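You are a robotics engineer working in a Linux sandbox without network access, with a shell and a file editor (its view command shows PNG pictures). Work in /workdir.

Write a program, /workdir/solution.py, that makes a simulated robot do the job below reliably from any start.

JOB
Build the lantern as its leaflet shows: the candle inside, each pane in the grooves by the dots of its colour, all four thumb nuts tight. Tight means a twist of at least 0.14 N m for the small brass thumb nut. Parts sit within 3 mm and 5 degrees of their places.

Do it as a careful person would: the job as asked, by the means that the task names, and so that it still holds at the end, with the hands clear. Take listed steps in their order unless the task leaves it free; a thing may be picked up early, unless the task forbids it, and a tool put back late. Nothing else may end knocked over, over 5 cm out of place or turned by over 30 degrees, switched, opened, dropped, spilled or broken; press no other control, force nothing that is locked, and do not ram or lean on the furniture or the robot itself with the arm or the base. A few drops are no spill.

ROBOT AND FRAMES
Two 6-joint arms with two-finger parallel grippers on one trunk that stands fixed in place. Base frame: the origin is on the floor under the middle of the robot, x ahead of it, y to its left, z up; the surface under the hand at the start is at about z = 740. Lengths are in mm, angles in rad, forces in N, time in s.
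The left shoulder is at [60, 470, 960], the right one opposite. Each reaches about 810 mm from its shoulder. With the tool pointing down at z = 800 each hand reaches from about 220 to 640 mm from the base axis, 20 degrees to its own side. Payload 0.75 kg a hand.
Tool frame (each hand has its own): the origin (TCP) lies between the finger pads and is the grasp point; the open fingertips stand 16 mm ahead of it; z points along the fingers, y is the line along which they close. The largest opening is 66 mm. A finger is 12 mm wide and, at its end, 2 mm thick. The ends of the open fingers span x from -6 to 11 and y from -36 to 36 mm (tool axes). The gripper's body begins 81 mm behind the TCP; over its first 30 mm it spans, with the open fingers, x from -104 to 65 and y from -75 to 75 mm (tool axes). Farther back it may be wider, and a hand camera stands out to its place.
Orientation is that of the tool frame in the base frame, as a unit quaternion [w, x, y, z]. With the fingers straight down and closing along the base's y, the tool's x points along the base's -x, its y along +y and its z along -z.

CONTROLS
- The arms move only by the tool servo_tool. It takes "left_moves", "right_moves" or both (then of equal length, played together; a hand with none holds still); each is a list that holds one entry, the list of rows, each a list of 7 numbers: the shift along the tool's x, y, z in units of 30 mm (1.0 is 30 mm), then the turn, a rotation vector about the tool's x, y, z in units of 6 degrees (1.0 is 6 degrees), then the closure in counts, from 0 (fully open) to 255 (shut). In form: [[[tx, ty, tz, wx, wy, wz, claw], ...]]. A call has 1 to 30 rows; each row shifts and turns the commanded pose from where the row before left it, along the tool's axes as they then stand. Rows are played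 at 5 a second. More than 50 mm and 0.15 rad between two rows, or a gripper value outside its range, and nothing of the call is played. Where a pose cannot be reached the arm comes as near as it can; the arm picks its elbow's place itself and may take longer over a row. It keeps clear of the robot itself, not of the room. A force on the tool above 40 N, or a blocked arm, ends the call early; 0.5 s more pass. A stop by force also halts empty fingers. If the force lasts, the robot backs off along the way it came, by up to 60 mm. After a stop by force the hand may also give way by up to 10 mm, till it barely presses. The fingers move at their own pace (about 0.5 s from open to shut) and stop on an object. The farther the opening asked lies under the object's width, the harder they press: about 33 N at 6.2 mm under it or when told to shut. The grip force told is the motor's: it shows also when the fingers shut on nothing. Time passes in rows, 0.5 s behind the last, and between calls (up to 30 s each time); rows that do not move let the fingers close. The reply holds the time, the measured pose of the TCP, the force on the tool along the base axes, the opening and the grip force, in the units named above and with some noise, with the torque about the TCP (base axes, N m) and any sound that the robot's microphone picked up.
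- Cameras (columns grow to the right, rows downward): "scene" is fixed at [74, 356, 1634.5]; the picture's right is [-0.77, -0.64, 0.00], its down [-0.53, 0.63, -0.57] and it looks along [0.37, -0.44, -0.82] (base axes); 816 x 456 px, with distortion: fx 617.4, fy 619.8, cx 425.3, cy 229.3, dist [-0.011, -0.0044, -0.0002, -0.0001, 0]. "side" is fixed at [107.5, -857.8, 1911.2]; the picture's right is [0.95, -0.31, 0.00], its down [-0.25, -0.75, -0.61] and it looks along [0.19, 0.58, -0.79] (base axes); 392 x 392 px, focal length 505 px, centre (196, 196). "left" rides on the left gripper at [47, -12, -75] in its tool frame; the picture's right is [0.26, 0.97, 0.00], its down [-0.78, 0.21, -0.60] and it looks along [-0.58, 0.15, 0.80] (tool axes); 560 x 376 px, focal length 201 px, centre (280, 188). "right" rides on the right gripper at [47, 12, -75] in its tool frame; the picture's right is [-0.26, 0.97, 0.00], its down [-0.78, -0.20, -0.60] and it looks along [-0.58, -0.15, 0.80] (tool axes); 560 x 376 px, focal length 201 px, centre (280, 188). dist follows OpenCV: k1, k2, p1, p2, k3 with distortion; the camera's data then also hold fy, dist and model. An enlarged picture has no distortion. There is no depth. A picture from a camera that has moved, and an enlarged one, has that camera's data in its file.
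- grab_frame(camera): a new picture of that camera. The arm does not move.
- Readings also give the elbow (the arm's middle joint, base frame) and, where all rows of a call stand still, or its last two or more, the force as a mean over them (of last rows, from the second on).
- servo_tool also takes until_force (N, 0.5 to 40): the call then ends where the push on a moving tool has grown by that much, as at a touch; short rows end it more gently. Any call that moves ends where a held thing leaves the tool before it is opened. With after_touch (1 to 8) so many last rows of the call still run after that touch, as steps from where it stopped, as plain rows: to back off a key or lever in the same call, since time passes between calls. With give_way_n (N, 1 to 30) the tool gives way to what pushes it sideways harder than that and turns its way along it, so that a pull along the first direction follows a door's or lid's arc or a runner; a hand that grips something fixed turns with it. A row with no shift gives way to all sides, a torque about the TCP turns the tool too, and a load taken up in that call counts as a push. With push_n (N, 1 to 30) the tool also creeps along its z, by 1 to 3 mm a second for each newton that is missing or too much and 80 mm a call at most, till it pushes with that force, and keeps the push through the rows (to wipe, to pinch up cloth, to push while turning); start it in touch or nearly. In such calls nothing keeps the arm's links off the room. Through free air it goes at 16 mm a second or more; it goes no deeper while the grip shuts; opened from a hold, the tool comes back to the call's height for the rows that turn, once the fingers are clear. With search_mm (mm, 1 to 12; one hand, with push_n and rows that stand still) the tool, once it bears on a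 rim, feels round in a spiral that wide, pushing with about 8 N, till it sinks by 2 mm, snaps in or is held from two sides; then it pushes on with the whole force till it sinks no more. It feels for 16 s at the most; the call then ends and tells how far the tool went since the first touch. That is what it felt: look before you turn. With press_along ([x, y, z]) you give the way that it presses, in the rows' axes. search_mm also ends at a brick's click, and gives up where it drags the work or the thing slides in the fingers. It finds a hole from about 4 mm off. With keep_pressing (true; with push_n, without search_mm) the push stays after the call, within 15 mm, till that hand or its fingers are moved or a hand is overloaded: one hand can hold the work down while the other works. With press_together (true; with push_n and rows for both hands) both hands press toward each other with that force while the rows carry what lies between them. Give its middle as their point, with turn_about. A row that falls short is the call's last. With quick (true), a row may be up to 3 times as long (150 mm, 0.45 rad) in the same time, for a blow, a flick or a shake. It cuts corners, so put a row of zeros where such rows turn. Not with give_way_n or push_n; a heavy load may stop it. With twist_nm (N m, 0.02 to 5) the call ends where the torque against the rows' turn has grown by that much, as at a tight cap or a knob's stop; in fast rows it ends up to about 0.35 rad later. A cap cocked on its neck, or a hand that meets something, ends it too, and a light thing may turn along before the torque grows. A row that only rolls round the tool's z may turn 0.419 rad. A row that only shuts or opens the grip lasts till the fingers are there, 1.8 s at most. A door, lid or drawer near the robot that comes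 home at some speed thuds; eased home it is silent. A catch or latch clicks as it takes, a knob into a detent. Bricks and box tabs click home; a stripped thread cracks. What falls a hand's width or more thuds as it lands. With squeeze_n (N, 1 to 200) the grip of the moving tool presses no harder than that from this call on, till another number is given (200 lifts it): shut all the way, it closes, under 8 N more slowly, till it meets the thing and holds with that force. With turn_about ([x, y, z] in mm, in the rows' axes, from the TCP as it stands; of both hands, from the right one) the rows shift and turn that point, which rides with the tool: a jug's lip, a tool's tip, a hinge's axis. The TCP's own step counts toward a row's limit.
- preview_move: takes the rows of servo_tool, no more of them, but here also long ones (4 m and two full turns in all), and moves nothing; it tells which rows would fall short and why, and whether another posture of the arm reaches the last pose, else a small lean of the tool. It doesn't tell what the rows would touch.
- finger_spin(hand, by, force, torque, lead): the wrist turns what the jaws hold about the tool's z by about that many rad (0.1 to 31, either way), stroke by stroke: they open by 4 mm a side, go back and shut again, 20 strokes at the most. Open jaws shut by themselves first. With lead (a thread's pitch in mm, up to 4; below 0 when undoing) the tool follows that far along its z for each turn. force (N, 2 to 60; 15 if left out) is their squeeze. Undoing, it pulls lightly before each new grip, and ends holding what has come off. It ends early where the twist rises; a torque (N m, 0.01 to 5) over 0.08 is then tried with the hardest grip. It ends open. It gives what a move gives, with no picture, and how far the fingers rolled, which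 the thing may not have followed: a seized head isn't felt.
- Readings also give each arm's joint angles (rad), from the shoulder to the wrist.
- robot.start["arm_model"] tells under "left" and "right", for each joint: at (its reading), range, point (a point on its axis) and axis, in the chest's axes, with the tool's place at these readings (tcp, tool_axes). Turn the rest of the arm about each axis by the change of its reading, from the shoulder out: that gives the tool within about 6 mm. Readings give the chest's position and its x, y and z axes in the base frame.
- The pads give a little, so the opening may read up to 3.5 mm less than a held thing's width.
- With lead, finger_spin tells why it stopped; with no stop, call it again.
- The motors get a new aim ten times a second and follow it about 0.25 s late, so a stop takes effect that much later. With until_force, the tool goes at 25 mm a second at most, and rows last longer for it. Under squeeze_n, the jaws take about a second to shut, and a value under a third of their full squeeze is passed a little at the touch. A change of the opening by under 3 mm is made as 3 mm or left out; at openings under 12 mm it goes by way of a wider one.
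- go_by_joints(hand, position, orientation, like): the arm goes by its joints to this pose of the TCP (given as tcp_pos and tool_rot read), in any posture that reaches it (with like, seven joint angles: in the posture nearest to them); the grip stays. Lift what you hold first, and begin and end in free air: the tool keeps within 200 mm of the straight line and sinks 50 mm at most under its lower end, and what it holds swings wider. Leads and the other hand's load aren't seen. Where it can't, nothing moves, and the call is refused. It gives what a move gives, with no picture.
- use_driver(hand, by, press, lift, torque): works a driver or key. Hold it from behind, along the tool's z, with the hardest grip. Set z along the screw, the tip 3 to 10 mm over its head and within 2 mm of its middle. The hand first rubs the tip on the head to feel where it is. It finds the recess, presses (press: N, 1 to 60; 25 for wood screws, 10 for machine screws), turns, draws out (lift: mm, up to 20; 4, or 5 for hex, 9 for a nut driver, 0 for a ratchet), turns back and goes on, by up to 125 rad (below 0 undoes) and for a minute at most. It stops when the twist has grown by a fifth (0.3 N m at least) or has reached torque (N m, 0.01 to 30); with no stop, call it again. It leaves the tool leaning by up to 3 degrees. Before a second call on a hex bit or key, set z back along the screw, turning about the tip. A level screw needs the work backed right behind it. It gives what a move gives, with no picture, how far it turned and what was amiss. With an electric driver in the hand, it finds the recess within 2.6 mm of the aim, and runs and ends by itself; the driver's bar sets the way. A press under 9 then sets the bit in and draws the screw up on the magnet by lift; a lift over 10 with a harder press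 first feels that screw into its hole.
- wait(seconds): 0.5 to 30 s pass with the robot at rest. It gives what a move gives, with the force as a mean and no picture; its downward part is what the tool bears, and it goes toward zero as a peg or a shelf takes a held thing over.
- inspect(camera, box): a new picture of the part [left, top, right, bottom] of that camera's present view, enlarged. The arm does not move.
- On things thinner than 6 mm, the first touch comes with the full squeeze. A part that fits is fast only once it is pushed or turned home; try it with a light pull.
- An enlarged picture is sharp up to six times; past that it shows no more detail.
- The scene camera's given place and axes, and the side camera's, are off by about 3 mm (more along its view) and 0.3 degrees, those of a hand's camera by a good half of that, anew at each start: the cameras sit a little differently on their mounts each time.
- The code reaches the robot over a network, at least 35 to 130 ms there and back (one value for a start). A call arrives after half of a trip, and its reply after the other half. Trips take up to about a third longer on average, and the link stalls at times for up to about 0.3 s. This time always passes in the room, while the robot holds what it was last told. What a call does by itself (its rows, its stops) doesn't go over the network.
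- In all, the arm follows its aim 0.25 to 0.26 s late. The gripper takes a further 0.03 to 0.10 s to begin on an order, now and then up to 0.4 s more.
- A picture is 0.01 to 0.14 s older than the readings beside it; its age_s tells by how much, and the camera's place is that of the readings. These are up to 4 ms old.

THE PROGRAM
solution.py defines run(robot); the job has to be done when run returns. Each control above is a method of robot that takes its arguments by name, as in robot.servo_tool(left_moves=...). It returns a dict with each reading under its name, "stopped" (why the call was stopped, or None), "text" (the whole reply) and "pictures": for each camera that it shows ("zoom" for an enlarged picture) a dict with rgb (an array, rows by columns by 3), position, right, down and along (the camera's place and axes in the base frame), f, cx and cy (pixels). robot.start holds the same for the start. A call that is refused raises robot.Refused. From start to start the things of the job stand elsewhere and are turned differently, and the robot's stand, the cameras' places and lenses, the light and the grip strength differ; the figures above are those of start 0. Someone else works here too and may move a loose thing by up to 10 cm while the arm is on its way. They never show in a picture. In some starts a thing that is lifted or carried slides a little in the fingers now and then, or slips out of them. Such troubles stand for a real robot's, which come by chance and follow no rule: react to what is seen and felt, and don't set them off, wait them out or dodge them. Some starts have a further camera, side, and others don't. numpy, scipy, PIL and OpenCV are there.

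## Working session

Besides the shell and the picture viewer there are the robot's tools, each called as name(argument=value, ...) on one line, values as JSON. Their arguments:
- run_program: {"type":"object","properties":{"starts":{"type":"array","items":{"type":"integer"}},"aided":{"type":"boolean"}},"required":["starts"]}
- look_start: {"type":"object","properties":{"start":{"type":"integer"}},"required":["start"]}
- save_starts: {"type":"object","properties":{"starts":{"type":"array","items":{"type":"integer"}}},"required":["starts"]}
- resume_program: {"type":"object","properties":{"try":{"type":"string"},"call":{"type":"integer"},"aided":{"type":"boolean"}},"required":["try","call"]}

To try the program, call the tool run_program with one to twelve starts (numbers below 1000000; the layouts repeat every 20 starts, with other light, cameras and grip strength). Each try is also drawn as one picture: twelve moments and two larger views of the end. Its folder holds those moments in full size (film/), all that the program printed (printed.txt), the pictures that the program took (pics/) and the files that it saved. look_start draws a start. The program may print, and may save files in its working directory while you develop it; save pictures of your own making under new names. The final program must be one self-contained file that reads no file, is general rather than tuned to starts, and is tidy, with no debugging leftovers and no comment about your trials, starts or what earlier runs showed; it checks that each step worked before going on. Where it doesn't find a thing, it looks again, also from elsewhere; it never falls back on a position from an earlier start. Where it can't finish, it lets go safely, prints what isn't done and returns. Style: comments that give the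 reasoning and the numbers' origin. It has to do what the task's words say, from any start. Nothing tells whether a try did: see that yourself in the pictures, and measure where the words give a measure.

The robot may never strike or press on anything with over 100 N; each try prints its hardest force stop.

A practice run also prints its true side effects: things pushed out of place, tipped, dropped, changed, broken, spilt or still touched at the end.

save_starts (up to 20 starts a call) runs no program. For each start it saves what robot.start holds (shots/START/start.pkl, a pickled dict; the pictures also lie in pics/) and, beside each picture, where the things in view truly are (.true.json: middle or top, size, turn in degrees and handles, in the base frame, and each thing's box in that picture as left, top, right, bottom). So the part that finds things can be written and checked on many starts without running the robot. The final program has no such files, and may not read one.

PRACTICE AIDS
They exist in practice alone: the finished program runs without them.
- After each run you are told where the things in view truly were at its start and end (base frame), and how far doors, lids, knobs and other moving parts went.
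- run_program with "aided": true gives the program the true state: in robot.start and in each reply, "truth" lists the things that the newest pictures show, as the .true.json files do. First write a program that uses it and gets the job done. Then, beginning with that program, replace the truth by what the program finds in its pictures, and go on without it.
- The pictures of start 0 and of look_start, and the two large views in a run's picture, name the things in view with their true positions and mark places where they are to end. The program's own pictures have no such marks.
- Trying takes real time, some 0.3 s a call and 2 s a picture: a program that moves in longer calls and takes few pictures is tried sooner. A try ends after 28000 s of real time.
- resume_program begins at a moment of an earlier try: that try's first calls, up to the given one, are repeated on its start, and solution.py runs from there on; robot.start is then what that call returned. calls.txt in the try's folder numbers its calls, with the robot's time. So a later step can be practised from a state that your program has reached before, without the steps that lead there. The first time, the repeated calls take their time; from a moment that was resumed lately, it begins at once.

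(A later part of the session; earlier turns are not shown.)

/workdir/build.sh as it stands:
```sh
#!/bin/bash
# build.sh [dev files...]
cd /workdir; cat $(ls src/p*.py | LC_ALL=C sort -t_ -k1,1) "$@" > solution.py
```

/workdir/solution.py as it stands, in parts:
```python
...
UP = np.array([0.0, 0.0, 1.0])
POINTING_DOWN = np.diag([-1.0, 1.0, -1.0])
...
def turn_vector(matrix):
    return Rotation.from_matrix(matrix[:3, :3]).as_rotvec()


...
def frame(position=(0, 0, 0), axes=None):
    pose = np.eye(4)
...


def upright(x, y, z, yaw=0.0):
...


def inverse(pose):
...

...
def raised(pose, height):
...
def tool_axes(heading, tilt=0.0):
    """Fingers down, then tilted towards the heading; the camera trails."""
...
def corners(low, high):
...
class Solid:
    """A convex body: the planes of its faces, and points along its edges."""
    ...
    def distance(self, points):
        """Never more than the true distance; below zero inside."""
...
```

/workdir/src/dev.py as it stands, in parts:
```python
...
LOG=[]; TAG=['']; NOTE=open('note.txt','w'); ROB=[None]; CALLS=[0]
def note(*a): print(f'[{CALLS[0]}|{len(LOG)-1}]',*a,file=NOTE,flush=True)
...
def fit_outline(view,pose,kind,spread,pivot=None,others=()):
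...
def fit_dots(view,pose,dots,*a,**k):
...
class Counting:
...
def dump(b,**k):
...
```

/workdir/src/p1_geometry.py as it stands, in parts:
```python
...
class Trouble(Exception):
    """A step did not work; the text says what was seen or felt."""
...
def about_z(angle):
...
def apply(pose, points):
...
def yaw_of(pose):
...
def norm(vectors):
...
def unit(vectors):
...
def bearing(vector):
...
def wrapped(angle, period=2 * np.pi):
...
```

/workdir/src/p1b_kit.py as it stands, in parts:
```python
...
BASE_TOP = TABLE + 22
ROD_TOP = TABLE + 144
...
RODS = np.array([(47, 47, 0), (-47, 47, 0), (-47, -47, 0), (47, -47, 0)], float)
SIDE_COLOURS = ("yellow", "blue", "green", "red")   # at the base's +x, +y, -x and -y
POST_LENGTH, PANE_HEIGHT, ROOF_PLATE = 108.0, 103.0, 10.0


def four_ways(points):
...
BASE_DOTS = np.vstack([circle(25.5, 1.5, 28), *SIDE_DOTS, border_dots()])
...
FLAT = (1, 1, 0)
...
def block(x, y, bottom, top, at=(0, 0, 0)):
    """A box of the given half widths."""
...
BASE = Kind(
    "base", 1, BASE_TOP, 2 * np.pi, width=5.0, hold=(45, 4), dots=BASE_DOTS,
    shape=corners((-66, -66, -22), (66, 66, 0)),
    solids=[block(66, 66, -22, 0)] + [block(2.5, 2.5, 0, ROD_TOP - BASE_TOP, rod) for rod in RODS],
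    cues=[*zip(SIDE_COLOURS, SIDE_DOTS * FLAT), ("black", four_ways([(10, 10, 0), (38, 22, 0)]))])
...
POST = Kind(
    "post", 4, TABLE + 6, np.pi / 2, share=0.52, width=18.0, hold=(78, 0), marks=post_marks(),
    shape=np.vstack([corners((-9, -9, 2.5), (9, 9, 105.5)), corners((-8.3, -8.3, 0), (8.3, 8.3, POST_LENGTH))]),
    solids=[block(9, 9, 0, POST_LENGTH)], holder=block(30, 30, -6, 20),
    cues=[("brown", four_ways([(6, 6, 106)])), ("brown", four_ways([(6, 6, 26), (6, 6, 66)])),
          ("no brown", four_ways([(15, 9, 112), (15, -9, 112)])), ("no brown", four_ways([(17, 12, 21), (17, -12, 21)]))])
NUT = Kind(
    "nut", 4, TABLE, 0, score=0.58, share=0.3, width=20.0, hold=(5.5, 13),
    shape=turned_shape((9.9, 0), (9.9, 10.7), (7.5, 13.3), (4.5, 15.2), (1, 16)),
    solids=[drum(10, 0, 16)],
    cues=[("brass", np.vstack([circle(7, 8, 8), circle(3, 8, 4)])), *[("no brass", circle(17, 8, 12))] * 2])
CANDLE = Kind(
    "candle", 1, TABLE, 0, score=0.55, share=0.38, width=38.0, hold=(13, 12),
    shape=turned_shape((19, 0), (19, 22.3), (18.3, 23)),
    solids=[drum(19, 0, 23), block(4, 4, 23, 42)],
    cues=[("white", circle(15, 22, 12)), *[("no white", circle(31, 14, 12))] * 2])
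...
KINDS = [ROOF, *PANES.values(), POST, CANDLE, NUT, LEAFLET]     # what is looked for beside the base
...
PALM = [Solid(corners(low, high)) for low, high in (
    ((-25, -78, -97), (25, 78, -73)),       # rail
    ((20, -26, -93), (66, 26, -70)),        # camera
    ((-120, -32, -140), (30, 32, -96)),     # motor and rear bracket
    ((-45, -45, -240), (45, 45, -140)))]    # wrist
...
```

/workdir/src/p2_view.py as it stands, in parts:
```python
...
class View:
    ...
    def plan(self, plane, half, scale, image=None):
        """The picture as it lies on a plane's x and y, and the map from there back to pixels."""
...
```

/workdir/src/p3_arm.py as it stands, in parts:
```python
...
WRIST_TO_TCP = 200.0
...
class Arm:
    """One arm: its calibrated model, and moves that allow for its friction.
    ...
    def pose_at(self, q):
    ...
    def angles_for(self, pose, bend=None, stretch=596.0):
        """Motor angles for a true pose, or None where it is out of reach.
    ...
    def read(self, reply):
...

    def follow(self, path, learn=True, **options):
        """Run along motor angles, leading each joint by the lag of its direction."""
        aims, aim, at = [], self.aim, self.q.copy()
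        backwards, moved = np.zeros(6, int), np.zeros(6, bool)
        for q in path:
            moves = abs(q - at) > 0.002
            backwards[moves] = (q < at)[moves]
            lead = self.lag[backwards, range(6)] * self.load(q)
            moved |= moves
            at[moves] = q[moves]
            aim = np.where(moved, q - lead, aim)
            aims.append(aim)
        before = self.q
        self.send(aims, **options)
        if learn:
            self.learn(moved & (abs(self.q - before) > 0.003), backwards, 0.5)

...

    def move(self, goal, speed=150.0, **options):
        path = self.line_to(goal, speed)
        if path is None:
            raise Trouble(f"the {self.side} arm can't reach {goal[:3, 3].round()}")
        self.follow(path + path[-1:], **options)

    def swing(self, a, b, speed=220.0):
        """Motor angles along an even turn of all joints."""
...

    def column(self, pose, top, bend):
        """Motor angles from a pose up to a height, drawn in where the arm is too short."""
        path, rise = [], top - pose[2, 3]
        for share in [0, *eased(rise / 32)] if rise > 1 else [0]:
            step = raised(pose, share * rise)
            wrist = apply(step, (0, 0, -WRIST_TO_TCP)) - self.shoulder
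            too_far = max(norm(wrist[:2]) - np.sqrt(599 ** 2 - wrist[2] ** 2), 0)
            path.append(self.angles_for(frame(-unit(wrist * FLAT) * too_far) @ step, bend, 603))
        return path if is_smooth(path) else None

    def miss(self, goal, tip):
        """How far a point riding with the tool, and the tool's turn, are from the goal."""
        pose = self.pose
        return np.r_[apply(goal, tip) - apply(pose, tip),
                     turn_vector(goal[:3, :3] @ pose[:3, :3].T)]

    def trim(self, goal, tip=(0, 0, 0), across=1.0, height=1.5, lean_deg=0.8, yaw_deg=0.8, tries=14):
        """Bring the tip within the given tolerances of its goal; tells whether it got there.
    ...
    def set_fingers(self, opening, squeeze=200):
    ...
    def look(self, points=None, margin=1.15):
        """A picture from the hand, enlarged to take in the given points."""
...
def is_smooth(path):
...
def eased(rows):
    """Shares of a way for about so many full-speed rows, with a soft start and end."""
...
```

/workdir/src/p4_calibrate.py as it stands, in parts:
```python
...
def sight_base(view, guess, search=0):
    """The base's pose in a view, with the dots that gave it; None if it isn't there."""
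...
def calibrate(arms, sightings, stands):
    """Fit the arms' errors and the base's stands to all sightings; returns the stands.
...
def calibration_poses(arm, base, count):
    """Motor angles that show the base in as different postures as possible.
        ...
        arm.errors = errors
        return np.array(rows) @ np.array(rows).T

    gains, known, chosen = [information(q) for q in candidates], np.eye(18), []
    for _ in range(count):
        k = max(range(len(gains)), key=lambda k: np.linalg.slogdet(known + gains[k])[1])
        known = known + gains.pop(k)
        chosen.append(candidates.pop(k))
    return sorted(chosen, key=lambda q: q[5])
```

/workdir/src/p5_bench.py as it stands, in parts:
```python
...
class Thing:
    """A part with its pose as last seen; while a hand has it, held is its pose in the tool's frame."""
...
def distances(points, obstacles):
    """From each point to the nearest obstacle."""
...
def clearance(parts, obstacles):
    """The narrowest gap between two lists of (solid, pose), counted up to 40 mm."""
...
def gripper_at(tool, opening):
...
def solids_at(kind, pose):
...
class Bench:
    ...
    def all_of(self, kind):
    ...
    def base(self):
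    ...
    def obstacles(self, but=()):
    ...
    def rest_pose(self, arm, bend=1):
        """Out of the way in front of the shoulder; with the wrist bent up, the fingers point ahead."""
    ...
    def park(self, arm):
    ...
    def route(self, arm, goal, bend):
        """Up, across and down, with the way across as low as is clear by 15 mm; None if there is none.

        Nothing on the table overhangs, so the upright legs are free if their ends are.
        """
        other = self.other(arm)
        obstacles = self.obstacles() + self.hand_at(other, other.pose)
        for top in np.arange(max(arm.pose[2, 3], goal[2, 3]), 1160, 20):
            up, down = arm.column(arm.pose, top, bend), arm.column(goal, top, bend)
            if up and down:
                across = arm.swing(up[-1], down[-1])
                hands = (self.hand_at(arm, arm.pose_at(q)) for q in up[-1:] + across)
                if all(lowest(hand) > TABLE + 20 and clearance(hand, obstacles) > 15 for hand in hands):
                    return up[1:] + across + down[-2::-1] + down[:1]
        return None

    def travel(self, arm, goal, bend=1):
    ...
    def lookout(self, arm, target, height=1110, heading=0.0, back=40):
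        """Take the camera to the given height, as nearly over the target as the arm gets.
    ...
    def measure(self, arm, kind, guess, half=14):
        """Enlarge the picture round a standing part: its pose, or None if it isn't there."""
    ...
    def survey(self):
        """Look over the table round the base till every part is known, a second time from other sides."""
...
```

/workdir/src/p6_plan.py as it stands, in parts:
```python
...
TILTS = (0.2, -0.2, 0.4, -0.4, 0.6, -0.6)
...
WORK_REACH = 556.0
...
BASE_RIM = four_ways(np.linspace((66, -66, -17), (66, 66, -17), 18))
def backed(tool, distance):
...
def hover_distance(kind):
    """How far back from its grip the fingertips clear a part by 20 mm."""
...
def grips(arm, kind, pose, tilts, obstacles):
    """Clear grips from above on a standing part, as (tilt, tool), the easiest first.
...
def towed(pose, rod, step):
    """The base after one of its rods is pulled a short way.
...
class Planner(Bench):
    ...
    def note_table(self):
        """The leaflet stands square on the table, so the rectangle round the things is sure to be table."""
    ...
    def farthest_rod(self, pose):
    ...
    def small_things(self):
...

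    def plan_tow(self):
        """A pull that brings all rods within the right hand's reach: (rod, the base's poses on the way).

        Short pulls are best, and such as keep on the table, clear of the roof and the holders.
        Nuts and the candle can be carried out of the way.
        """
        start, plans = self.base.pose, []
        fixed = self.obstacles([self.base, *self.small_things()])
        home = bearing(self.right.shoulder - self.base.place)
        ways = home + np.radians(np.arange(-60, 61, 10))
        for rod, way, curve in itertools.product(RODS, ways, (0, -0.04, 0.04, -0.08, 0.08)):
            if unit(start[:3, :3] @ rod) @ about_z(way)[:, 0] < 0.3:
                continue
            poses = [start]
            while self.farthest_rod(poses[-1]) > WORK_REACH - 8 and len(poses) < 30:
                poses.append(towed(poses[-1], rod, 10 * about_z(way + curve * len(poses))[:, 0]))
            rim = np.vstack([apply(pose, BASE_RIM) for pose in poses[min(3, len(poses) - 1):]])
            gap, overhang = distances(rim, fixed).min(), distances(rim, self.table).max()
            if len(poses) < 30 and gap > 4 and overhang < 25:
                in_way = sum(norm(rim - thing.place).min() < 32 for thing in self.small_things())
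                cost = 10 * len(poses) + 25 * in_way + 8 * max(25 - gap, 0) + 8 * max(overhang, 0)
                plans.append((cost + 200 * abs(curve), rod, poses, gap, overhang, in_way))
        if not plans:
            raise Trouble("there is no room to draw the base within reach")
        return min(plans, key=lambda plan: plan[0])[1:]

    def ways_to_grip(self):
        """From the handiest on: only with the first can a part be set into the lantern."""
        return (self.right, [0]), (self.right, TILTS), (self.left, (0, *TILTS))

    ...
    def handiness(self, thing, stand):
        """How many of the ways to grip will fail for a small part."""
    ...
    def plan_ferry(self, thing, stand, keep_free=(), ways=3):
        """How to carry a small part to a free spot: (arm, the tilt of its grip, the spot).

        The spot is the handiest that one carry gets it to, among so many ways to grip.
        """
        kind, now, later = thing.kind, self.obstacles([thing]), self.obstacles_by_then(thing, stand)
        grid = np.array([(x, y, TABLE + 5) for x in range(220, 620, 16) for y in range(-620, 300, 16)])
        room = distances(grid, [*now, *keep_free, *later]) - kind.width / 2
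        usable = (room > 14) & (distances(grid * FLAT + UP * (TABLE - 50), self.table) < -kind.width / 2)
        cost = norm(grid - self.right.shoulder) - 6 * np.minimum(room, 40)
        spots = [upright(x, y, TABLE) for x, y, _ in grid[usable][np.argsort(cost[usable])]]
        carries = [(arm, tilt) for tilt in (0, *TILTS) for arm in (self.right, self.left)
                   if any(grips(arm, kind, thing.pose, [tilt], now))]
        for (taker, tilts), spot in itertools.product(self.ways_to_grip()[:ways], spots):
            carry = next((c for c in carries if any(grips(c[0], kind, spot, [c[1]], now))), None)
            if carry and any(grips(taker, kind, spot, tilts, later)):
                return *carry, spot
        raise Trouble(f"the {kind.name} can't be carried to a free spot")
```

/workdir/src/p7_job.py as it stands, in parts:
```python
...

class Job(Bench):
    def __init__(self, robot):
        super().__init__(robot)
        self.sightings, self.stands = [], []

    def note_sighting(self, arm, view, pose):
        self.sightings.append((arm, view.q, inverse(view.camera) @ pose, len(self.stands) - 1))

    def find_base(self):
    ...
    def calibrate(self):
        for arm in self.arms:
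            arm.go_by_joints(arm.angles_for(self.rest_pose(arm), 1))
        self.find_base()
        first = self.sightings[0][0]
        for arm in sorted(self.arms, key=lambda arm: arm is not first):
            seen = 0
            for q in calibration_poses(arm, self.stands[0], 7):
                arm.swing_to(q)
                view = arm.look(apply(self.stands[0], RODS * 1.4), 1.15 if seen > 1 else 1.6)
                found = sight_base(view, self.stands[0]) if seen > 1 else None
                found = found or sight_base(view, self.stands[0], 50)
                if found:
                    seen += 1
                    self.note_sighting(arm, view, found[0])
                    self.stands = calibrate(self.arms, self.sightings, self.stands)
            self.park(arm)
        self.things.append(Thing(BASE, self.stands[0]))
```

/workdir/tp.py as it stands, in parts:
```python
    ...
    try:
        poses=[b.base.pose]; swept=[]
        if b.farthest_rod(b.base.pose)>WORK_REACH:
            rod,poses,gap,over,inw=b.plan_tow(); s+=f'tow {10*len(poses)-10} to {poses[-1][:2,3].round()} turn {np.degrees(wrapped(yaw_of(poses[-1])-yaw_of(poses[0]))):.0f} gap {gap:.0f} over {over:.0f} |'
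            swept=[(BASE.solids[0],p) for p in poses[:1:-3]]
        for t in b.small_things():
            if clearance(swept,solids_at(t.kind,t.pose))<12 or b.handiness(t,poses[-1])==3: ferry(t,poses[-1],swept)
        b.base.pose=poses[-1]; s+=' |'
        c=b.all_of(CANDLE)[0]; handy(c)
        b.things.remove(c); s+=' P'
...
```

```bash
cd /workdir && python3 - <<'E'
p='src/p1b_kit.py'; s=open(p).read()
s=s.replace("holder=block(30, 30, -6, 20)","holder=block(33, 33, -6, 20)")
open(p,'w').write(s)
p='src/p6_plan.py'; s=open(p).read()
a=s.index("    def plan_tow(self):"); b=s.index("    def ways_to_grip")
s=s[:a]+'''    def tows_from(self, start, stuck, steps=None):
        """Pulls that end on a good stand, or after so many steps of 10 mm: [(cost, rod, the base's poses)].

        On a good stand the right hand reaches all rods, and there is room for
        the gripper's rail at the small parts that are stuck in narrow places.
        Short pulls are best, and such as keep on the table, clear of the roof and the holders.
        """
        def good(pose):
            return (self.farthest_rod(pose) < WORK_REACH - 8
                    and all(norm(apply(pose, BASE_RIM) - thing.place).min() > 90 for thing in stuck))

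        movable = [thing for thing in self.small_things() if thing not in stuck]
        fixed, plans = self.obstacles([self.base, *movable]), []
        ways = bearing(self.right.shoulder - start[:3, 3]) + np.radians(np.arange(-80, 61, 10))
        for rod, way, curve in itertools.product(RODS, ways, [0] if steps else [0, -0.05, 0.05]):
            if unit(start[:3, :3] @ rod) @ about_z(way)[:, 0] < 0.3:
                continue
            poses = [start]
            while len(poses) <= (steps or 27) and (len(poses) < 3 or not good(poses[-1])):
                poses.append(towed(poses[-1], rod, 10 * about_z(way + curve * len(poses))[:, 0]))
            if steps or good(poses[-1]):
                rim = np.vstack([apply(pose, BASE_RIM) for pose in poses[2:]])
                gap, overhang = distances(rim, fixed).min(), distances(rim, self.table).max()
                in_way = sum(norm(rim - thing.place).min() < 32 for thing in movable)
                cost = 10 * len(poses) + 25 * in_way + 10 * max(22 - gap, 0) + 8 * max(overhang, 0)
                plans += [(cost + 200 * abs(curve), rod, poses)] * int(gap > 3 and overhang < 30)
        return sorted(plans, key=lambda plan: plan[0])

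    def plan_tow(self, stuck):
        """One pull, or two where no single one is roomy: [(rod, the base's poses)]."""
        plans = [(cost, [pull]) for cost, *pull in self.tows_from(self.base.pose, stuck)[:1]]
        if not plans or plans[0][0] > 450:
            for _, rod, poses in self.tows_from(self.base.pose, stuck, steps=5)[:12]:
                plans += [(cost + 120, [(rod, poses), pull]) for cost, *pull in self.tows_from(poses[-1], stuck)[:1]]
        if not plans:
            raise Trouble("there is no room to draw the base within reach")
        return min(plans, key=lambda plan: plan[0])[1]

    def carries(self, thing):
        """The arms and tilts with which a small part can be taken as things stand now."""
        return [(arm, tilt) for tilt in (0, *TILTS) for arm in (self.right, self.left)
                if any(grips(arm, thing.kind, thing.pose, [tilt], self.obstacles([thing])))]

'''+s[b:]
s=s.replace('''        carries = [(arm, tilt) for tilt in (0, *TILTS) for arm in (self.right, self.left)
                   if any(grips(arm, kind, thing.pose, [tilt], now))]
''','''        carries = self.carries(thing)
''')
open(p,'w').write(s)
p='tp.py'; s=open(p).read()
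a=s.index("        poses=[b.base.pose]"); b=s.index("        for t in b.small_things():")
s=s[:a]+'''        poses=[b.base.pose]; swept=[]
        stuck=[t for t in b.small_things() if not b.carries(t)]
        if stuck or b.farthest_rod(b.base.pose)>WORK_REACH:
            for rod,poses in b.plan_tow(stuck):
                rim=np.vstack([apply(p,BASE_RIM) for p in poses[2:]]); gap=distances(rim,b.obstacles([b.base,*b.small_things()])).min(); over=distances(rim,b.table).max()
                s+=f'tow {10*len(poses)-10} to {poses[-1][:2,3].round()} turn {np.degrees(wrapped(yaw_of(poses[-1])-yaw_of(poses[0]))):.0f} gap {gap:.0f} over {over:.0f} |'
                swept+=[(BASE.solids[0],p) for p in poses[:1:-3]]
'''+s[b:]
s=s.replace("or b.handiness(t,poses[-1])==3:","or t not in stuck and b.handiness(t,poses[-1])==3:")
open(p,'w').write(s)
E
(timeout 550 python3 tp.py 4 9 > o1.txt 2>&1 & timeout 550 python3 tp.py 14 16 13 > o2.txt 2>&1; wait); cat o1.txt o2.txt
```

```text
4 tow 50 to [497.  11.] turn -16 gap 39 over -12 |tow 170 to [ 377. -108.] turn 8 gap 30 over 28 | nr0.0>364,-204 nr0.0>412,-204 nl0.0>348,36 | cl0.0>396,4 P 0 0 0 0 Rok nr-0.6>348,-364 nr-0.6>348,-364 nr0.2>348,-364 (23s)
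9 tow 50 to [416. -98.] turn -14 gap 25 over -23 |tow 100 to [337. -78.] turn 25 gap 32 over 15 | nr0.0>348,-220 nr0.0>284,-236 | cr-0.2>476,-124 P 0 0 0 0 Rok nl-0.2>284,52 (10s)
14 tow 50 to [452. -29.] turn -10 gap 6 over -9 |tow 140 to [ 419. -144.] turn 33 gap 11 over 29 | nr0.0>588,-364 nr0.0>540,-364 nr0.4>380,100 nr0.6>380,148 | cl0.0>396,-12 P 0 0 0 0.12 Rok nr0.4>380,-364 nr0.6>380,-364 (8s)
16 tow 80 to [ 435. -227.] turn 11 gap 33 over 20 | nr0.0>396,-380 | cr0.2>476,-396 P 0 0 0 0 Rok nr0.2>396,-476 nr-0.4>396,-476 nr0.4>396,-476 (7s)
13 tow 200 to [ 406. -120.] turn 23 gap 7 over 10 | nr0.0>332,-204 nr0.2>428,-220 nr0.4>332,132 nr0.4>540,-28 | cl0.0>348,4 P 0 0 0 0 Rok nr-0.6>332,-364 nr-0.6>332,-364 nr0.4>332,-364 nl0.6>332,4 (37s)
```

```bash
cd /workdir && git init -q 2>/dev/null; cat > .gitignore <<'E'
runs
shots
v
start0
__pycache__
E
git mv -k src/p7_job.py src/p8_job.py 2>/dev/null; [ -f src/p7_job.py ] && mv src/p7_job.py src/p8_job.py
cat > src/p7_hands.py <<'E'
# ----------------------------------------------------------------------------
# Handling: taking, carrying, handing over and setting in
# ----------------------------------------------------------------------------

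# The pads fix a part sideways; along them it may shift and swing.
PLAY_IN_HAND = np.array([2.5, 0.4, 2.5, 0.012, 0.05, 0.012])


def centred(held, kind):
    """A pose in the tool's frame, after the closing fingers have pushed the part to their middle."""
    return frame((0, -apply(held, UP * kind.hold[0])[1], 0)) @ held


class Hands(Planner):
    # --- looking ---

    def look_again(self, arm, thing):
        """Measure a standing part anew; tells how far it was from where it was thought to be."""
        before = thing.pose
        pose = self.measure(arm, thing.kind, before)
        if pose is None:
            self.things.remove(thing)
            raise Trouble(f"the {thing.kind.name} isn't at {thing.place[:2].round()} any more")
        turned = wrapped(yaw_of(pose) - yaw_of(before), thing.kind.period or 1e-9)
        thing.pose = upright(*pose[:3, 3], yaw_of(before) + turned)
        return norm(thing.place - before[:3, 3])

    def look_at_base(self, arm):
        """Measure the base anew. Returns its pose just as this camera sees it, the arm's errors included."""
        view = arm.look(apply(self.base.pose, RODS * 1.4), 1.15)
        found = fit_dots(view, self.base.pose, BASE_DOTS) or sight_base(view, self.base.pose, 40)
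        if not found:
            raise Trouble("the base's dots don't show")
        self.base.pose = upright(*found[0][:2, 3], BASE_TOP, yaw_of(found[0]))
        return found[0]

    def look_at_load(self, arm):
        """Measure how the part sits in the fingers."""
        thing, kind = arm.thing, arm.thing.kind
        view = arm.look(apply(arm.pose @ thing.held, kind.shape), 1.25 + 12 / kind.width * (kind is NUT))
        guess = view.tool @ thing.held
        if kind.dots is not None:
            found = fit_dots(view, guess, kind.dots, least=10)
            if found:
                thing.held = inverse(view.tool) @ found[0]
                return
        for slack in (1, 2.5):
            pose, share = fit_outline(view, guess, kind, PLAY_IN_HAND * slack, backed(view.tool, -kind.hold[1]))
            if share > 0.4:
                thing.held = inverse(view.tool) @ pose
                return
        raise Trouble(f"the {kind.name} doesn't show in the {arm.side} hand")

    # --- taking and putting down ---

    def close_on(self, arm, thing, tool):
        """From a pose straight behind the grip, go in and shut the fingers."""
        kind = thing.kind
        arm.move(backed(tool, 2), 70)
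        arm.trim(tool, UP * kind.hold[1], across=1.2, height=1.0, lean_deg=1.0, yaw_deg=1.2 if kind.holder else 9)
        arm.set_fingers(0)
        if not -4 < arm.width - kind.width < 2:
            width = arm.width
            self.let_go(arm, kind)
            raise Trouble(f"the fingers shut to {width:.0f} mm on the {kind.name}")
        thing.held = centred(inverse(arm.pose) @ thing.pose, kind)
        arm.thing = thing

    def let_go(self, arm, kind, back=None):
        arm.set_fingers(kind.width + 2 * FINGER_ROOM)
        arm.thing = None
        self.rise(arm, back or hover_distance(kind), arm.pose[:3, 2])

    def rise(self, arm, distance, against=-UP):
        """Draw straight back, and inwards where the arm is too short for that."""
        arm.follow(arm.column(arm.pose, -distance * against, np.sign(arm.q[4]), 18))

    def take(self, arm, thing, tilts):
        """Pick up a standing part from above."""
        kind = thing.kind
        arm.set_fingers(kind.width + 2 * FINGER_ROOM)
        for _ in range(3):
            grip = next(grips(arm, kind, thing.pose, tilts, self.obstacles([thing])), None)
            if grip is None:
                raise Trouble(f"the {arm.side} hand has no clear grip on the {kind.name}")
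            on_part = inverse(thing.pose) @ grip[1]
            self.travel(arm, backed(grip[1], hover_distance(kind)))
            if self.look_again(arm, thing) < 3:
                break
        self.close_on(arm, thing, thing.pose @ on_part)
        self.rise(arm, 40)
        self.look_at_load(arm)

    def put_down(self, arm, tool):
        """Stand the held part on the table under the given grip."""
        thing = arm.thing
        self.travel(arm, raised(tool, 20))
        self.look_at_load(arm)
        pose = tool @ thing.held
        pose = upright(*pose[:2, 3], thing.kind.level, yaw_of(pose))
        # Two mm lower than it can go, so that it stands before it is let go.
        arm.move(raised(pose, -2) @ inverse(thing.held), 35)
        thing.pose, thing.held = pose, None
        self.let_go(arm, thing.kind)
        self.look_again(arm, thing)

    def ferry(self, thing, stand, keep_free=(), ways=3):
        arm, tilt, spot = self.plan_ferry(thing, stand, keep_free, ways)
        self.use(arm)
        self.take(arm, thing, [tilt])
        self.put_down(arm, next(grips(arm, thing.kind, spot, [tilt], self.obstacles()))[1])

    def use(self, arm):
        """Make room for a hand by parking the other one."""
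        other = self.other(arm)
        if norm((other.pose - self.rest_pose(other, np.sign(other.q[4])))[:3, 3]) > 60:
            self.park(other)

    # --- the base ---

    def tow(self, rod, poses):
        """Slide the base along the given poses by a rod. It is held low, so that the base doesn't tip."""
        arm, (height, ahead) = self.right, BASE.hold
        points = [apply(pose, rod + UP * height) for pose in poses]
        obstacles, options = self.obstacles([self.base]), []
        for tilt, swerve in itertools.product((0.4, 0.55, 0.7), np.arange(-6, 7) * 0.2):
            axes = tool_axes(bearing(points[0] - points[-1]) + swerve, tilt)
            tools = [backed(frame(point, axes), ahead) for point in points]
            stops = [(backed(tools[0], 45), poses[0]), *zip(tools[::3], poses[::3]),
                     (tools[-1], poses[-1]), (backed(tools[-1], 45), poses[-1])]
            if is_smooth([arm.angles_for(tool, 1) for tool, _ in stops]):
                gap = min(clearance([(solid, tool) for solid in PALM], obstacles + solids_at(BASE, pose))
                          for tool, pose in stops)
                options.append((min(gap, 18) - 5 * abs(swerve), gap, tools))
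        _, gap, tools = max(options, key=lambda option: option[0], default=(0, 0, None))
        if gap < 4:
            raise Trouble("the right hand has no clear grip on the base")
        self.use(arm)
        self.lookout(arm, self.base.place, 1060)
        self.look_at_base(arm)
        if norm(self.base.place - poses[0][:3, 3]) > 3:
            return
        arm.set_fingers(BASE.width + 2 * FINGER_ROOM + 6)
        self.travel(arm, backed(tools[0], 45))
        arm.move(tools[0], 60)
        arm.trim(tools[0], across=2, height=3, lean_deg=2, yaw_deg=9)
        arm.set_fingers(0)
        # The arm gives about 6 mm under the pull, so it is sent that much farther.
        tools.append(frame(6 * unit(points[-1] - points[-2])) @ tools[-1])
        arm.follow([arm.angles_for(tool, 1) for tool in tools[1:] + tools[-1:]], learn=False)
        arm.follow([arm.q], learn=False)
        self.base.pose = frame(arm.pose[:3, 3] * FLAT - tools[-2][:3, 3] * FLAT) @ poses[-1]
        self.let_go(arm, BASE, 45)
        self.lookout(arm, self.base.place, 1060)
        self.look_at_base(arm)

    # --- setting in ---

    def places_for(self, arm, places, entry):
        """Of the poses in the base's frame that are all right for the held part, the one that suits the arm best."""
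        thing, options = arm.thing, []
        for place in places:
            tool = self.base.pose @ place @ inverse(thing.held)
            path = [arm.angles_for(raised(tool, height), 1, 603) for height in (entry + 10, entry / 2, 0)]
            if is_smooth(path):
                gap = clearance(gripper_at(tool, thing.kind.width + 2 * FINGER_ROOM), self.obstacles())
                options.append((abs(path[0][5]) + 2 * abs(path[0][3]) + max(12 - gap, 0), place))
        if not options:
            raise Trouble(f"the {thing.kind.name}'s place is out of reach")
        return min(options, key=lambda option: option[0])[1]

    def shoulder_step(self, arm, distance):
        """The turn of the shoulder alone that lowers the hand by about a distance."""
        return np.eye(6)[1] * distance / norm((arm.pose[:3, 3] - arm.shoulder)[:2])

    def aim(self, arm, place, entry, locate, **tolerances):
        """Hold the part just over its entry, such that the shoulder alone takes it in.

        Joints that aren't moved stay put by their friction, so that last bit
        of the way is exact. Returns the part's seated pose as the camera sees it.
        """
        thing = arm.thing
        for turn_number in range(4):
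            seated = locate(arm) @ place
            self.look_at_load(arm)
            tip = thing.held[:3, 3]
            q = arm.angles_for(raised(seated, entry) @ inverse(thing.held), 1, 604)
            if q is None:
                raise Trouble(f"the {thing.kind.name}'s place is out of reach")
            goal, before = arm.pose_at(q - self.shoulder_step(arm, 9)), arm.q
            if norm(goal[:3, 3] - arm.pose[:3, 3]) > 8:
                arm.move(raised(goal, 2), 50)
            if arm.trim(goal, tip, **tolerances) and norm(arm.q - before) < 0.02 + 0.02 * turn_number:
                break
        return seated

    def height_over(self, arm, seated):
        return (arm.pose @ arm.thing.held)[2, 3] - seated[2, 3]

    def enter(self, arm, place, entry, locate, **tolerances):
        """Bring the held part over its place and start it in. Returns its seated pose."""
        thing = arm.thing
        self.travel(arm, raised(self.base.pose @ place, entry + 16) @ inverse(thing.held))
        depth = min(entry + 2, 8)
        for _ in range(4):
            seated = self.aim(arm, place, entry, locate, **tolerances)
            step = self.shoulder_step(arm, self.height_over(arm, seated) - entry + depth)
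            arm.follow([arm.q + step * share for share in (0.1, 0.4, 0.7, 1, 1)], learn=False)
            if self.height_over(arm, seated) < max(entry - 3.5, 1.5):
                return seated
            self.rise(arm, 14)
        raise Trouble(f"the {thing.kind.name} won't go in")

    def set_in(self, arm, places, entry, locate, **tolerances):
        """Lower the held part into the lantern till it stands, and let go."""
        thing = arm.thing
        place = self.places_for(arm, places, entry)
        seated = self.enter(arm, place, entry, locate, **tolerances)
        home = seated @ inverse(thing.held)
        if entry > 30:
            arm.move(raised(home, 12), 55, learn=False)
            arm.trim(raised(home, 12), across=1.5, height=4, lean_deg=1.2, yaw_deg=1.5, tries=4)
        for push in (2, 5):
            if self.height_over(arm, seated) > 1.2:
                arm.move(raised(home, -push), 30, learn=False)
        height = self.height_over(arm, seated)
        thing.pose, thing.held, thing.fitted = self.base.pose @ place, None, True
        self.let_go(arm, thing.kind)
        return height


E
python3 - <<'E'
p='/workdir/src/p3_arm.py'; s=open(p).read()
a=s.index("    def column(self"); b=s.index("    def miss(self")
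s=s[:a]+'''    def column(self, pose, shift, bend, row=32):
        """Motor angles from a pose along a mostly upward shift, drawn in where the arm is too short."""
        path = []
        for share in [0, *eased(norm(shift) / row)] if norm(shift) > 1 else [0]:
            step = frame(share * shift) @ pose
            wrist = apply(step, (0, 0, -WRIST_TO_TCP)) - self.shoulder
            too_far = max(norm(wrist[:2]) - np.sqrt(601 ** 2 - wrist[2] ** 2), 0)
            path.append(self.angles_for(frame(-unit(wrist * FLAT) * too_far) @ step, bend, 603))
        return path if is_smooth(path) else None

'''+s[b:]
s=s.replace('''    def follow(self, path, learn=True, **options):
        """Run along motor angles, leading each joint by the lag of its direction."""
''','''    def follow(self, path, learn=True, **options):
        """Run along motor angles, leading each joint by the lag of its direction."""
        if path is None or any(q is None for q in path):
            raise Trouble(f"the {self.side} arm can't reach that far")
''')
open(p,'w').write(s)
p='/workdir/src/p5_bench.py'; s=open(p).read()
s=s.replace("up, down = arm.column(arm.pose, top, bend), arm.column(goal, top, bend)","up, down = (arm.column(pose, UP * (top - pose[2, 3]), bend) for pose in (arm.pose, goal))")
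open(p,'w').write(s)
p='/workdir/src/p4_calibrate.py'; s=open(p).read()
s=s.replace('''    return sorted(chosen, key=lambda q: q[5])
''','''    # The steepest view goes first: it is the one that the uncalibrated arm spoils least.
    steepest = max(chosen + candidates, key=lambda q: unit((arm.pose_at(q) @ arm.mount)[:3, 3] - middle)[2])
    return [steepest] + sorted(chosen, key=lambda q: q[5])
''')
open(p,'w').write(s)
p='/workdir/src/p8_job.py'; s=open(p).read()
s=s.replace("class Job(Bench):","class Job(Hands):")
s=s.replace('''            seen = 0
            for q in calibration_poses(arm, self.stands[0], 7):
''','''            seen, poses = 0, calibration_poses(arm, self.stands[0], 7)
            for q in poses:
''')
s=s.replace('''                    self.stands = calibrate(self.arms, self.sightings, self.stands)
''','''                    self.stands = calibrate(self.arms, self.sightings, self.stands)
                elif len(poses) < 11:
                    poses.append(q)
''')
s=s.rstrip()+'''

    def draw_base_near(self):
        """Slide the base to where the right hand reaches all of it, after clearing its way."""
        for _ in range(6):
            stuck = [thing for thing in self.small_things() if not self.carries(thing)]
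            stand, pulls = self.base.pose, []
            if self.farthest_rod(stand) > WORK_REACH or any(self.handiness(t, stand) == 3 for t in stuck):
                pulls = self.plan_tow(stuck)
                stand = pulls[-1][1][-1]
            swept = [(BASE.solids[0], pose) for _, poses in pulls for pose in poses[:1:-3]]
            for thing in self.small_things():
                if thing not in stuck and (clearance(solids_at(thing.kind, thing.pose), swept) < 12
                                           or self.handiness(thing, stand) == 3):
                    self.ferry(thing, stand, swept)
            if not pulls:
                return
            self.tow(*pulls[0])
        raise Trouble("the base couldn't be drawn within reach")

    def take_small(self, kind):
        """Get a nut or the candle into the right hand, fingers straight down."""
        stand = self.base.pose
        thing = min((t for t in self.small_things() if t.kind is kind), key=lambda t: self.handiness(t, stand))
        while ways := self.handiness(thing, stand):
            self.ferry(thing, stand, ways=ways)
        self.use(self.right)
        self.take(self.right, thing, [0])
        return thing

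    def square_places(self, point, yaw=0.0):
        return [upright(*point, yaw + k * np.pi / 2) for k in range(4)]

    def set_candle(self):
        candle = self.take_small(CANDLE)
        # It is round: give it the tool's turn, as the gripper passes between the rods only square to them.
        candle.held = candle.held @ frame(axes=about_z(-yaw_of(candle.held[:3, :3].T @ POINTING_DOWN)))
        return self.set_in(self.right, self.square_places((0, 0, -CANDLE_POCKET)), CANDLE_POCKET - 1, self.look_at_base,
                           across=0.9, lean_deg=1.5, yaw_deg=3)

    def set_post(self):
        posts = self.all_of(POST)
        free = [rod for rod in RODS
                if all(norm((p.place - apply(self.base.pose, rod))[:2]) > 9 for p in posts if p.fitted)]
        rod = max(free, key=lambda rod: norm(apply(self.base.pose, rod) - self.right.shoulder))
        post = min((p for p in posts if not p.fitted), key=lambda p: norm(p.place - self.right.shoulder))
        self.use(self.right)
        self.take(self.right, post, (0, 0.12, 0.25))
        return self.set_in(self.right, self.square_places(rod - UP * POST_POCKET, 0), ROD_TOP - 2 - BASE_TOP + POST_POCKET,
                           self.look_at_base, across=0.9, lean_deg=0.8, yaw_deg=1.5)


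'''
open(p,'w').write(s)
p='/workdir/src/p1b_kit.py'; s=open(p).read()
s=s.replace("POST_LENGTH, PANE_HEIGHT, ROOF_PLATE = 108.0, 103.0, 10.0\n","POST_LENGTH, PANE_HEIGHT, ROOF_PLATE = 108.0, 103.0, 10.0\nPOST_POCKET, CANDLE_POCKET = 5.0, 5.0\n")
open(p,'w').write(s)
E
cat >> src/dev.py <<'E'
def rel(P): return np.r_[P[:3,3],np.degrees(turn_vector(P))].round(1)
KN={k.name:k for k in KINDS+[BASE]}
def checkpoint(b,name):
    st=dict(call=CALLS[0],things=[(t.kind.name,t.pose,t.held,t.fitted) for t in b.things],holders=[([k.name for k in KINDS if k.holder is h][0],p) for h,p in b.holders],
        table=b.table and (b.table[0][0].points,b.table[0][1]),stands=b.stands,arms=[dict({k:v for k,v in a.__dict__.items() if k not in('robot','reply','thing')},thing=a.thing and b.things.index(a.thing)) for a in b.arms],
        pics={s:dict(b.robot.start['pictures'][s],rgb=None) for s in('left','right')})
    pickle.dump(st,open(f'ck_{name}.pkl','wb')); note('== checkpoint',name,'clock',max(a.reply['clock'] for a in b.arms))
def restore(robot,st):
    b=Job.__new__(Job); r=b.robot=Counting(robot); CALLS[0]=st['call']; now=r.start
    r.start=dict(now,pictures={s:dict(p,rgb=np.zeros((376,560,3),np.uint8)) for s,p in st['pics'].items()})
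    b.things=[]
    for n,p,h,f in st['things']: t=Thing(KN[n],p); t.held,t.fitted=h,f; b.things.append(t)
    b.holders=[(KN[n].holder,p) for n,p in st['holders']]; b.stands=st['stands']; b.sightings=[]
    b.table=st['table'] and [(Solid(corners(st['table'][0].min(0),st['table'][0].max(0))),st['table'][1])]
    b.arms=[]
    for d in st['arms']:
        a=Arm.__new__(Arm); a.__dict__.update(d); a.robot=r; a.thing=None if d['thing'] is None else b.things[d['thing']]; a.reply={'clock':0}; b.arms.append(a)
    b.left,b.right=b.arms
    return b
def traced(cls,name,show):
    f=getattr(cls,name)
    def g(self,*a,**k):
        r=f(self,*a,**k); note(name,show(self,r,*a,**k)); return r
    setattr(cls,name,g)
def last_share():
    l=LOG[-1]; return [round(f[-1][1],2) for f in l.get('fits',[])]+[d[-1] and len(d[-1][1]) for d in l.get('dots',[])]
traced(Hands,'look_again',lambda s,r,arm,t:f'{t.kind.name} {t.place[:2].round(1)} moved {r:.1f} {last_share()}')
traced(Hands,'look_at_base',lambda s,r,arm:f'{rel(r)} {last_share()}')
def upr(h): return np.degrees(np.arctan2(h[:2,2],-h[2,2])).round(1)
traced(Hands,'look_at_load',lambda s,r,arm:f'{arm.thing.kind.name} at {apply(arm.thing.held,UP*arm.thing.kind.hold[0]).round(1)} foot {arm.thing.held[:3,3].round(1)} lean {upr(arm.thing.held)} w {arm.width} {last_share()}')
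_trim=Arm.trim
def trim_logged(s,goal,tip=(0,0,0),**k):
    c=CALLS[0]; f=lambda:(s.miss(goal,tip)*[1,1,1,57,57,57]).round(1); m=f(); r=_trim(s,goal,tip,**k); note('trim',m,'->',f(),CALLS[0]-c,r); return r
Arm.trim=trim_logged
traced(Hands,'height_over',lambda s,r,arm,seated:f'{r:.1f} off {rel(inverse(seated)@arm.pose@arm.thing.held)} F {arm.reply[arm.side+"_ft_force"]}')
traced(Planner,'plan_ferry',lambda s,r,t,*a,**k:f'{t.kind.name} {t.place[:2].round()} {r[0].side} {r[1]} {r[2][:2,3]}')
traced(Planner,'plan_tow',lambda s,r,*a:[(rod,rel(p[-1])[[0,1,5]]) for rod,p in r])
def stages(b,steps):
    try:
        for name,f in steps:
            TAG[0]=name; r=f(); note(name,'->',r); checkpoint(b,name)
        print('all done')
    except Exception as e:
        print(TAG[0],repr(e)); traceback.print_exc(file=NOTE); NOTE.flush()
    finally: dump(b)
E
cat > src/e6.py <<'E'
def run(robot):
    b=Job(Counting(robot))
    stages(b,[('cal',b.calibrate),('survey',lambda:(b.survey(),b.note_table())),('tow',b.draw_base_near),('candle',b.set_candle),*[(f'post{k}',b.set_post) for k in range(4)]])
E
sed -i 's/    def move(self, goal, speed=150.0, \*\*options):/    def move(self, goal, speed=150.0, **options):/' src/p3_arm.py
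./build.sh src/dev.py src/e6.py && python3 -c "import ast;ast.parse(open('solution.py').read())" && git add -A >/dev/null && git commit -qm "planner + hands"
```

```text
bash: git: command not found
```

```bash
cd /workdir && python3 - <<'E'
p='src/p8_job.py'; s=open(p).read()
s=s.replace('''        candle = self.take_small(CANDLE)
        # It is round: give it the tool's turn, as the gripper passes between the rods only square to them.
        candle.held = candle.held @ frame(axes=about_z(-yaw_of(candle.held[:3, :3].T @ POINTING_DOWN)))
''','''        self.take_small(CANDLE)
        # The gripper passes between the rods only square to them.
''')
open(p,'w').write(s)
p='src/p7_hands.py'; s=open(p).read()
s=s.replace('''        thing.held = centred(inverse(arm.pose) @ thing.pose, kind)
''','''        if not kind.period:     # a round part takes its turn from the tool
            thing.pose = upright(*thing.place, bearing(tool[:3, 1]) - np.pi / 2)
        thing.held = centred(inverse(arm.pose) @ thing.pose, kind)
''')
open(p,'w').write(s)
E
cat > bk.sh <<'E'
#!/bin/bash
mkdir -p /workdir/backup; tar czf /workdir/backup/src_$(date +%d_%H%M)_$1.tgz -C /workdir src ld.py
E
chmod +x bk.sh; ./bk.sh hands; rm -f .gitignore; ./build.sh src/dev.py src/e6.py
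```

```text
(no output)
```

run_program(starts=[20,22,31])

```text
start 20: the program ran to its end; ended at 239 s after 138 calls; force stops 0; side effects: lantern candle on the floor; picture: runs/011_start20/film.png
truly, at the start (base frame, mm): weighted lantern base middle [422.0, -77.0, 812.0], turned 125.0 degrees; grooved post middle [495.0, -287.0, 800.0], turned -90.0 degrees; grooved post middle [495.0, -339.0, 800.0], turned -90.0 degrees; grooved post middle [495.0, -391.0, 800.0], turned -90.0 degrees; grooved post middle [495.0, -443.0, 800.0], turned -90.0 degrees; red pane middle [471.0, 216.0, 798.0], turned -3.0 degrees; yellow pane middle [473.0, 266.0, 798.0], turned -3.0 degrees; blue pane middle [465.0, 116.0, 798.0], turned -3.0 degrees; green pane middle [468.0, 166.0, 798.0], turned -3.0 degrees; battery candle middle [365.0, 73.0, 761.0], turned 22.0 degrees; lantern roof middle [350.0, -434.0, 759.0], turned -38.0 degrees; small brass thumb nut middle [306.0, -205.0, 748.0], turned -163.0 degrees; small brass thumb nut middle [336.0, -309.0, 748.0], turned -97.0 degrees; small brass thumb nut middle [360.0, -208.0, 748.0], turned 38.0 degrees; small brass thumb nut middle [432.0, -313.0, 748.0], turned 133.0 degrees; pane holder middle [469.0, 191.0, 753.0], turned -93.0 degrees
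truly, at the end (base frame, mm): weighted lantern base middle [373.0, -81.0, 812.0], turned 139.0 degrees; grooved post middle [495.0, -287.0, 800.0], turned -90.0 degrees; grooved post middle [495.0, -339.0, 800.0], turned -90.0 degrees; grooved post middle [495.0, -391.0, 800.0], turned -90.0 degrees; grooved post middle [495.0, -443.0, 800.0], turned -90.0 degrees; red pane middle [471.0, 216.0, 798.0], turned -3.0 degrees; yellow pane middle [473.0, 266.0, 798.0], turned -3.0 degrees; blue pane middle [465.0, 116.0, 798.0], turned -3.0 degrees; green pane middle [468.0, 166.0, 798.0], turned -3.0 degrees; battery candle middle [230.0, -228.0, 21.0], turned -136.0 degrees; lantern roof middle [350.0, -434.0, 759.0], turned -38.0 degrees; small brass thumb nut middle [306.0, -205.0, 748.0], turned -163.0 degrees; small brass thumb nut middle [336.0, -309.0, 748.0], turned -97.0 degrees; small brass thumb nut middle [360.0, -208.0, 748.0], turned 38.0 degrees; small brass thumb nut middle [432.0, -313.0, 748.0], turned 133.0 degrees; large brass thumb nut middle [280.0, 455.0, 749.0], turned 90.0 degrees
candle Trouble("the candle isn't at [ 220. -237.] any more")

start 22: the program ran to its end; ended at 337 s after 202 calls; force stops 0; side effects: lantern candle is still touched; picture: runs/011_start22/film.png
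truly, at the start (base frame, mm): weighted lantern base middle [430.0, 69.0, 812.0], turned 100.0 degrees; grooved post middle [495.0, -137.0, 800.0], turned -90.0 degrees; grooved post middle [495.0, -189.0, 800.0], turned -90.0 degrees; grooved post middle [495.0, -241.0, 800.0], turned -90.0 degrees; grooved post middle [495.0, -293.0, 800.0], turned -90.0 degrees; red pane middle [470.0, 296.0, 798.0], turned 3.0 degrees; yellow pane middle [467.0, 346.0, 798.0], turned 3.0 degrees; blue pane middle [475.0, 196.0, 798.0], turned 3.0 degrees; green pane middle [472.0, 246.0, 798.0], turned 3.0 degrees; battery candle middle [328.0, 290.0, 761.0], turned 37.0 degrees; lantern roof middle [345.0, -354.0, 759.0], turned 29.0 degrees; small brass thumb nut middle [323.0, -27.0, 748.0], turned -149.0 degrees; small brass thumb nut middle [356.0, -124.0, 748.0], turned -133.0 degrees; small brass thumb nut middle [486.0, -61.0, 748.0], turned 91.0 degrees; small brass thumb nut middle [309.0, -119.0, 748.0], turned -40.0 degrees; post holder middle [495.0, -215.0, 753.0], turned -90.0 degrees
truly, at the end (base frame, mm): weighted lantern base middle [344.0, -87.0, 812.0], turned 107.0 degrees; grooved post middle [495.0, -137.0, 800.0], turned -90.0 degrees; grooved post middle [495.0, -189.0, 800.0], turned -90.0 degrees; grooved post middle [495.0, -241.0, 800.0], turned -90.0 degrees; grooved post middle [495.0, -293.0, 800.0], turned -90.0 degrees; red pane middle [470.0, 296.0, 798.0], turned 3.0 degrees; yellow pane middle [467.0, 346.0, 798.0], turned 3.0 degrees; blue pane middle [475.0, 196.0, 798.0], turned 3.0 degrees; green pane middle [472.0, 246.0, 798.0], turned 3.0 degrees; battery candle middle [343.0, -87.0, 793.0], turned 29.0 degrees; lantern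 roof middle [345.0, -354.0, 759.0], turned 29.0 degrees; small brass thumb nut middle [318.0, -233.0, 748.0], turned -173.0 degrees; small brass thumb nut middle [270.0, -266.0, 748.0], turned -111.0 degrees; small brass thumb nut middle [486.0, -61.0, 748.0], turned 91.0 degrees; small brass thumb nut middle [465.0, -423.0, 748.0], turned -85.0 degrees; post holder middle [495.0, -215.0, 753.0], turned -90.0 degrees
candle Trouble("the candle won't go in")

start 31: the program ran to its end; ended at 243 s after 166 calls; force stops 0; side effects: lantern candle is still touched; picture: runs/011_start31/film.png
truly, at the start (base frame, mm): weighted lantern base middle [444.0, -164.0, 812.0], turned 170.0 degrees; grooved post middle [485.0, -372.0, 800.0], turned -87.0 degrees; grooved post middle [488.0, -424.0, 800.0], turned -87.0 degrees; grooved post middle [491.0, -476.0, 800.0], turned -87.0 degrees; grooved post middle [494.0, -528.0, 800.0], turned -87.0 degrees; red pane middle [435.0, 121.0, 798.0], turned 16.0 degrees; yellow pane middle [422.0, 169.0, 798.0], turned 16.0 degrees; blue pane middle [462.0, 25.0, 798.0], turned 16.0 degrees; green pane middle [448.0, 73.0, 798.0], turned 16.0 degrees; battery candle middle [314.0, -27.0, 761.0], turned 140.0 degrees; lantern roof middle [332.0, -504.0, 759.0], turned -85.0 degrees; small brass thumb nut middle [316.0, -188.0, 748.0], turned -57.0 degrees; small brass thumb nut middle [297.0, -398.0, 748.0], turned 132.0 degrees; small brass thumb nut middle [372.0, -271.0, 748.0], turned -33.0 degrees; small brass thumb nut middle [484.0, -287.0, 748.0], turned 120.0 degrees; pane holder middle [442.0, 97.0, 753.0], turned -74.0 degrees
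truly, at the end (base frame, mm): weighted lantern base middle [428.0, -170.0, 812.0], turned 158.0 degrees; grooved post middle [485.0, -372.0, 800.0], turned -87.0 degrees; grooved post middle [488.0, -424.0, 800.0], turned -87.0 degrees; grooved post middle [491.0, -476.0, 800.0], turned -87.0 degrees; grooved post middle [494.0, -528.0, 800.0], turned -87.0 degrees; red pane middle [435.0, 121.0, 798.0], turned 16.0 degrees; yellow pane middle [422.0, 169.0, 798.0], turned 16.0 degrees; blue pane middle [462.0, 25.0, 798.0], turned 16.0 degrees; green pane middle [448.0, 73.0, 798.0], turned 16.0 degrees; battery candle middle [428.0, -170.0, 793.0], turned 141.0 degrees; lantern roof middle [332.0, -504.0, 759.0], turned -85.0 degrees; small brass thumb nut middle [316.0, -188.0, 748.0], turned -57.0 degrees; small brass thumb nut middle [297.0, -398.0, 748.0], turned 132.0 degrees; small brass thumb nut middle [372.0, -271.0, 748.0], turned -33.0 degrees; small brass thumb nut middle [484.0, -287.0, 748.0], turned 120.0 degrees; leaflet middle [646.0, -140.0, 873.0], turned -90.0 degrees
candle Trouble("the candle won't go in")
```

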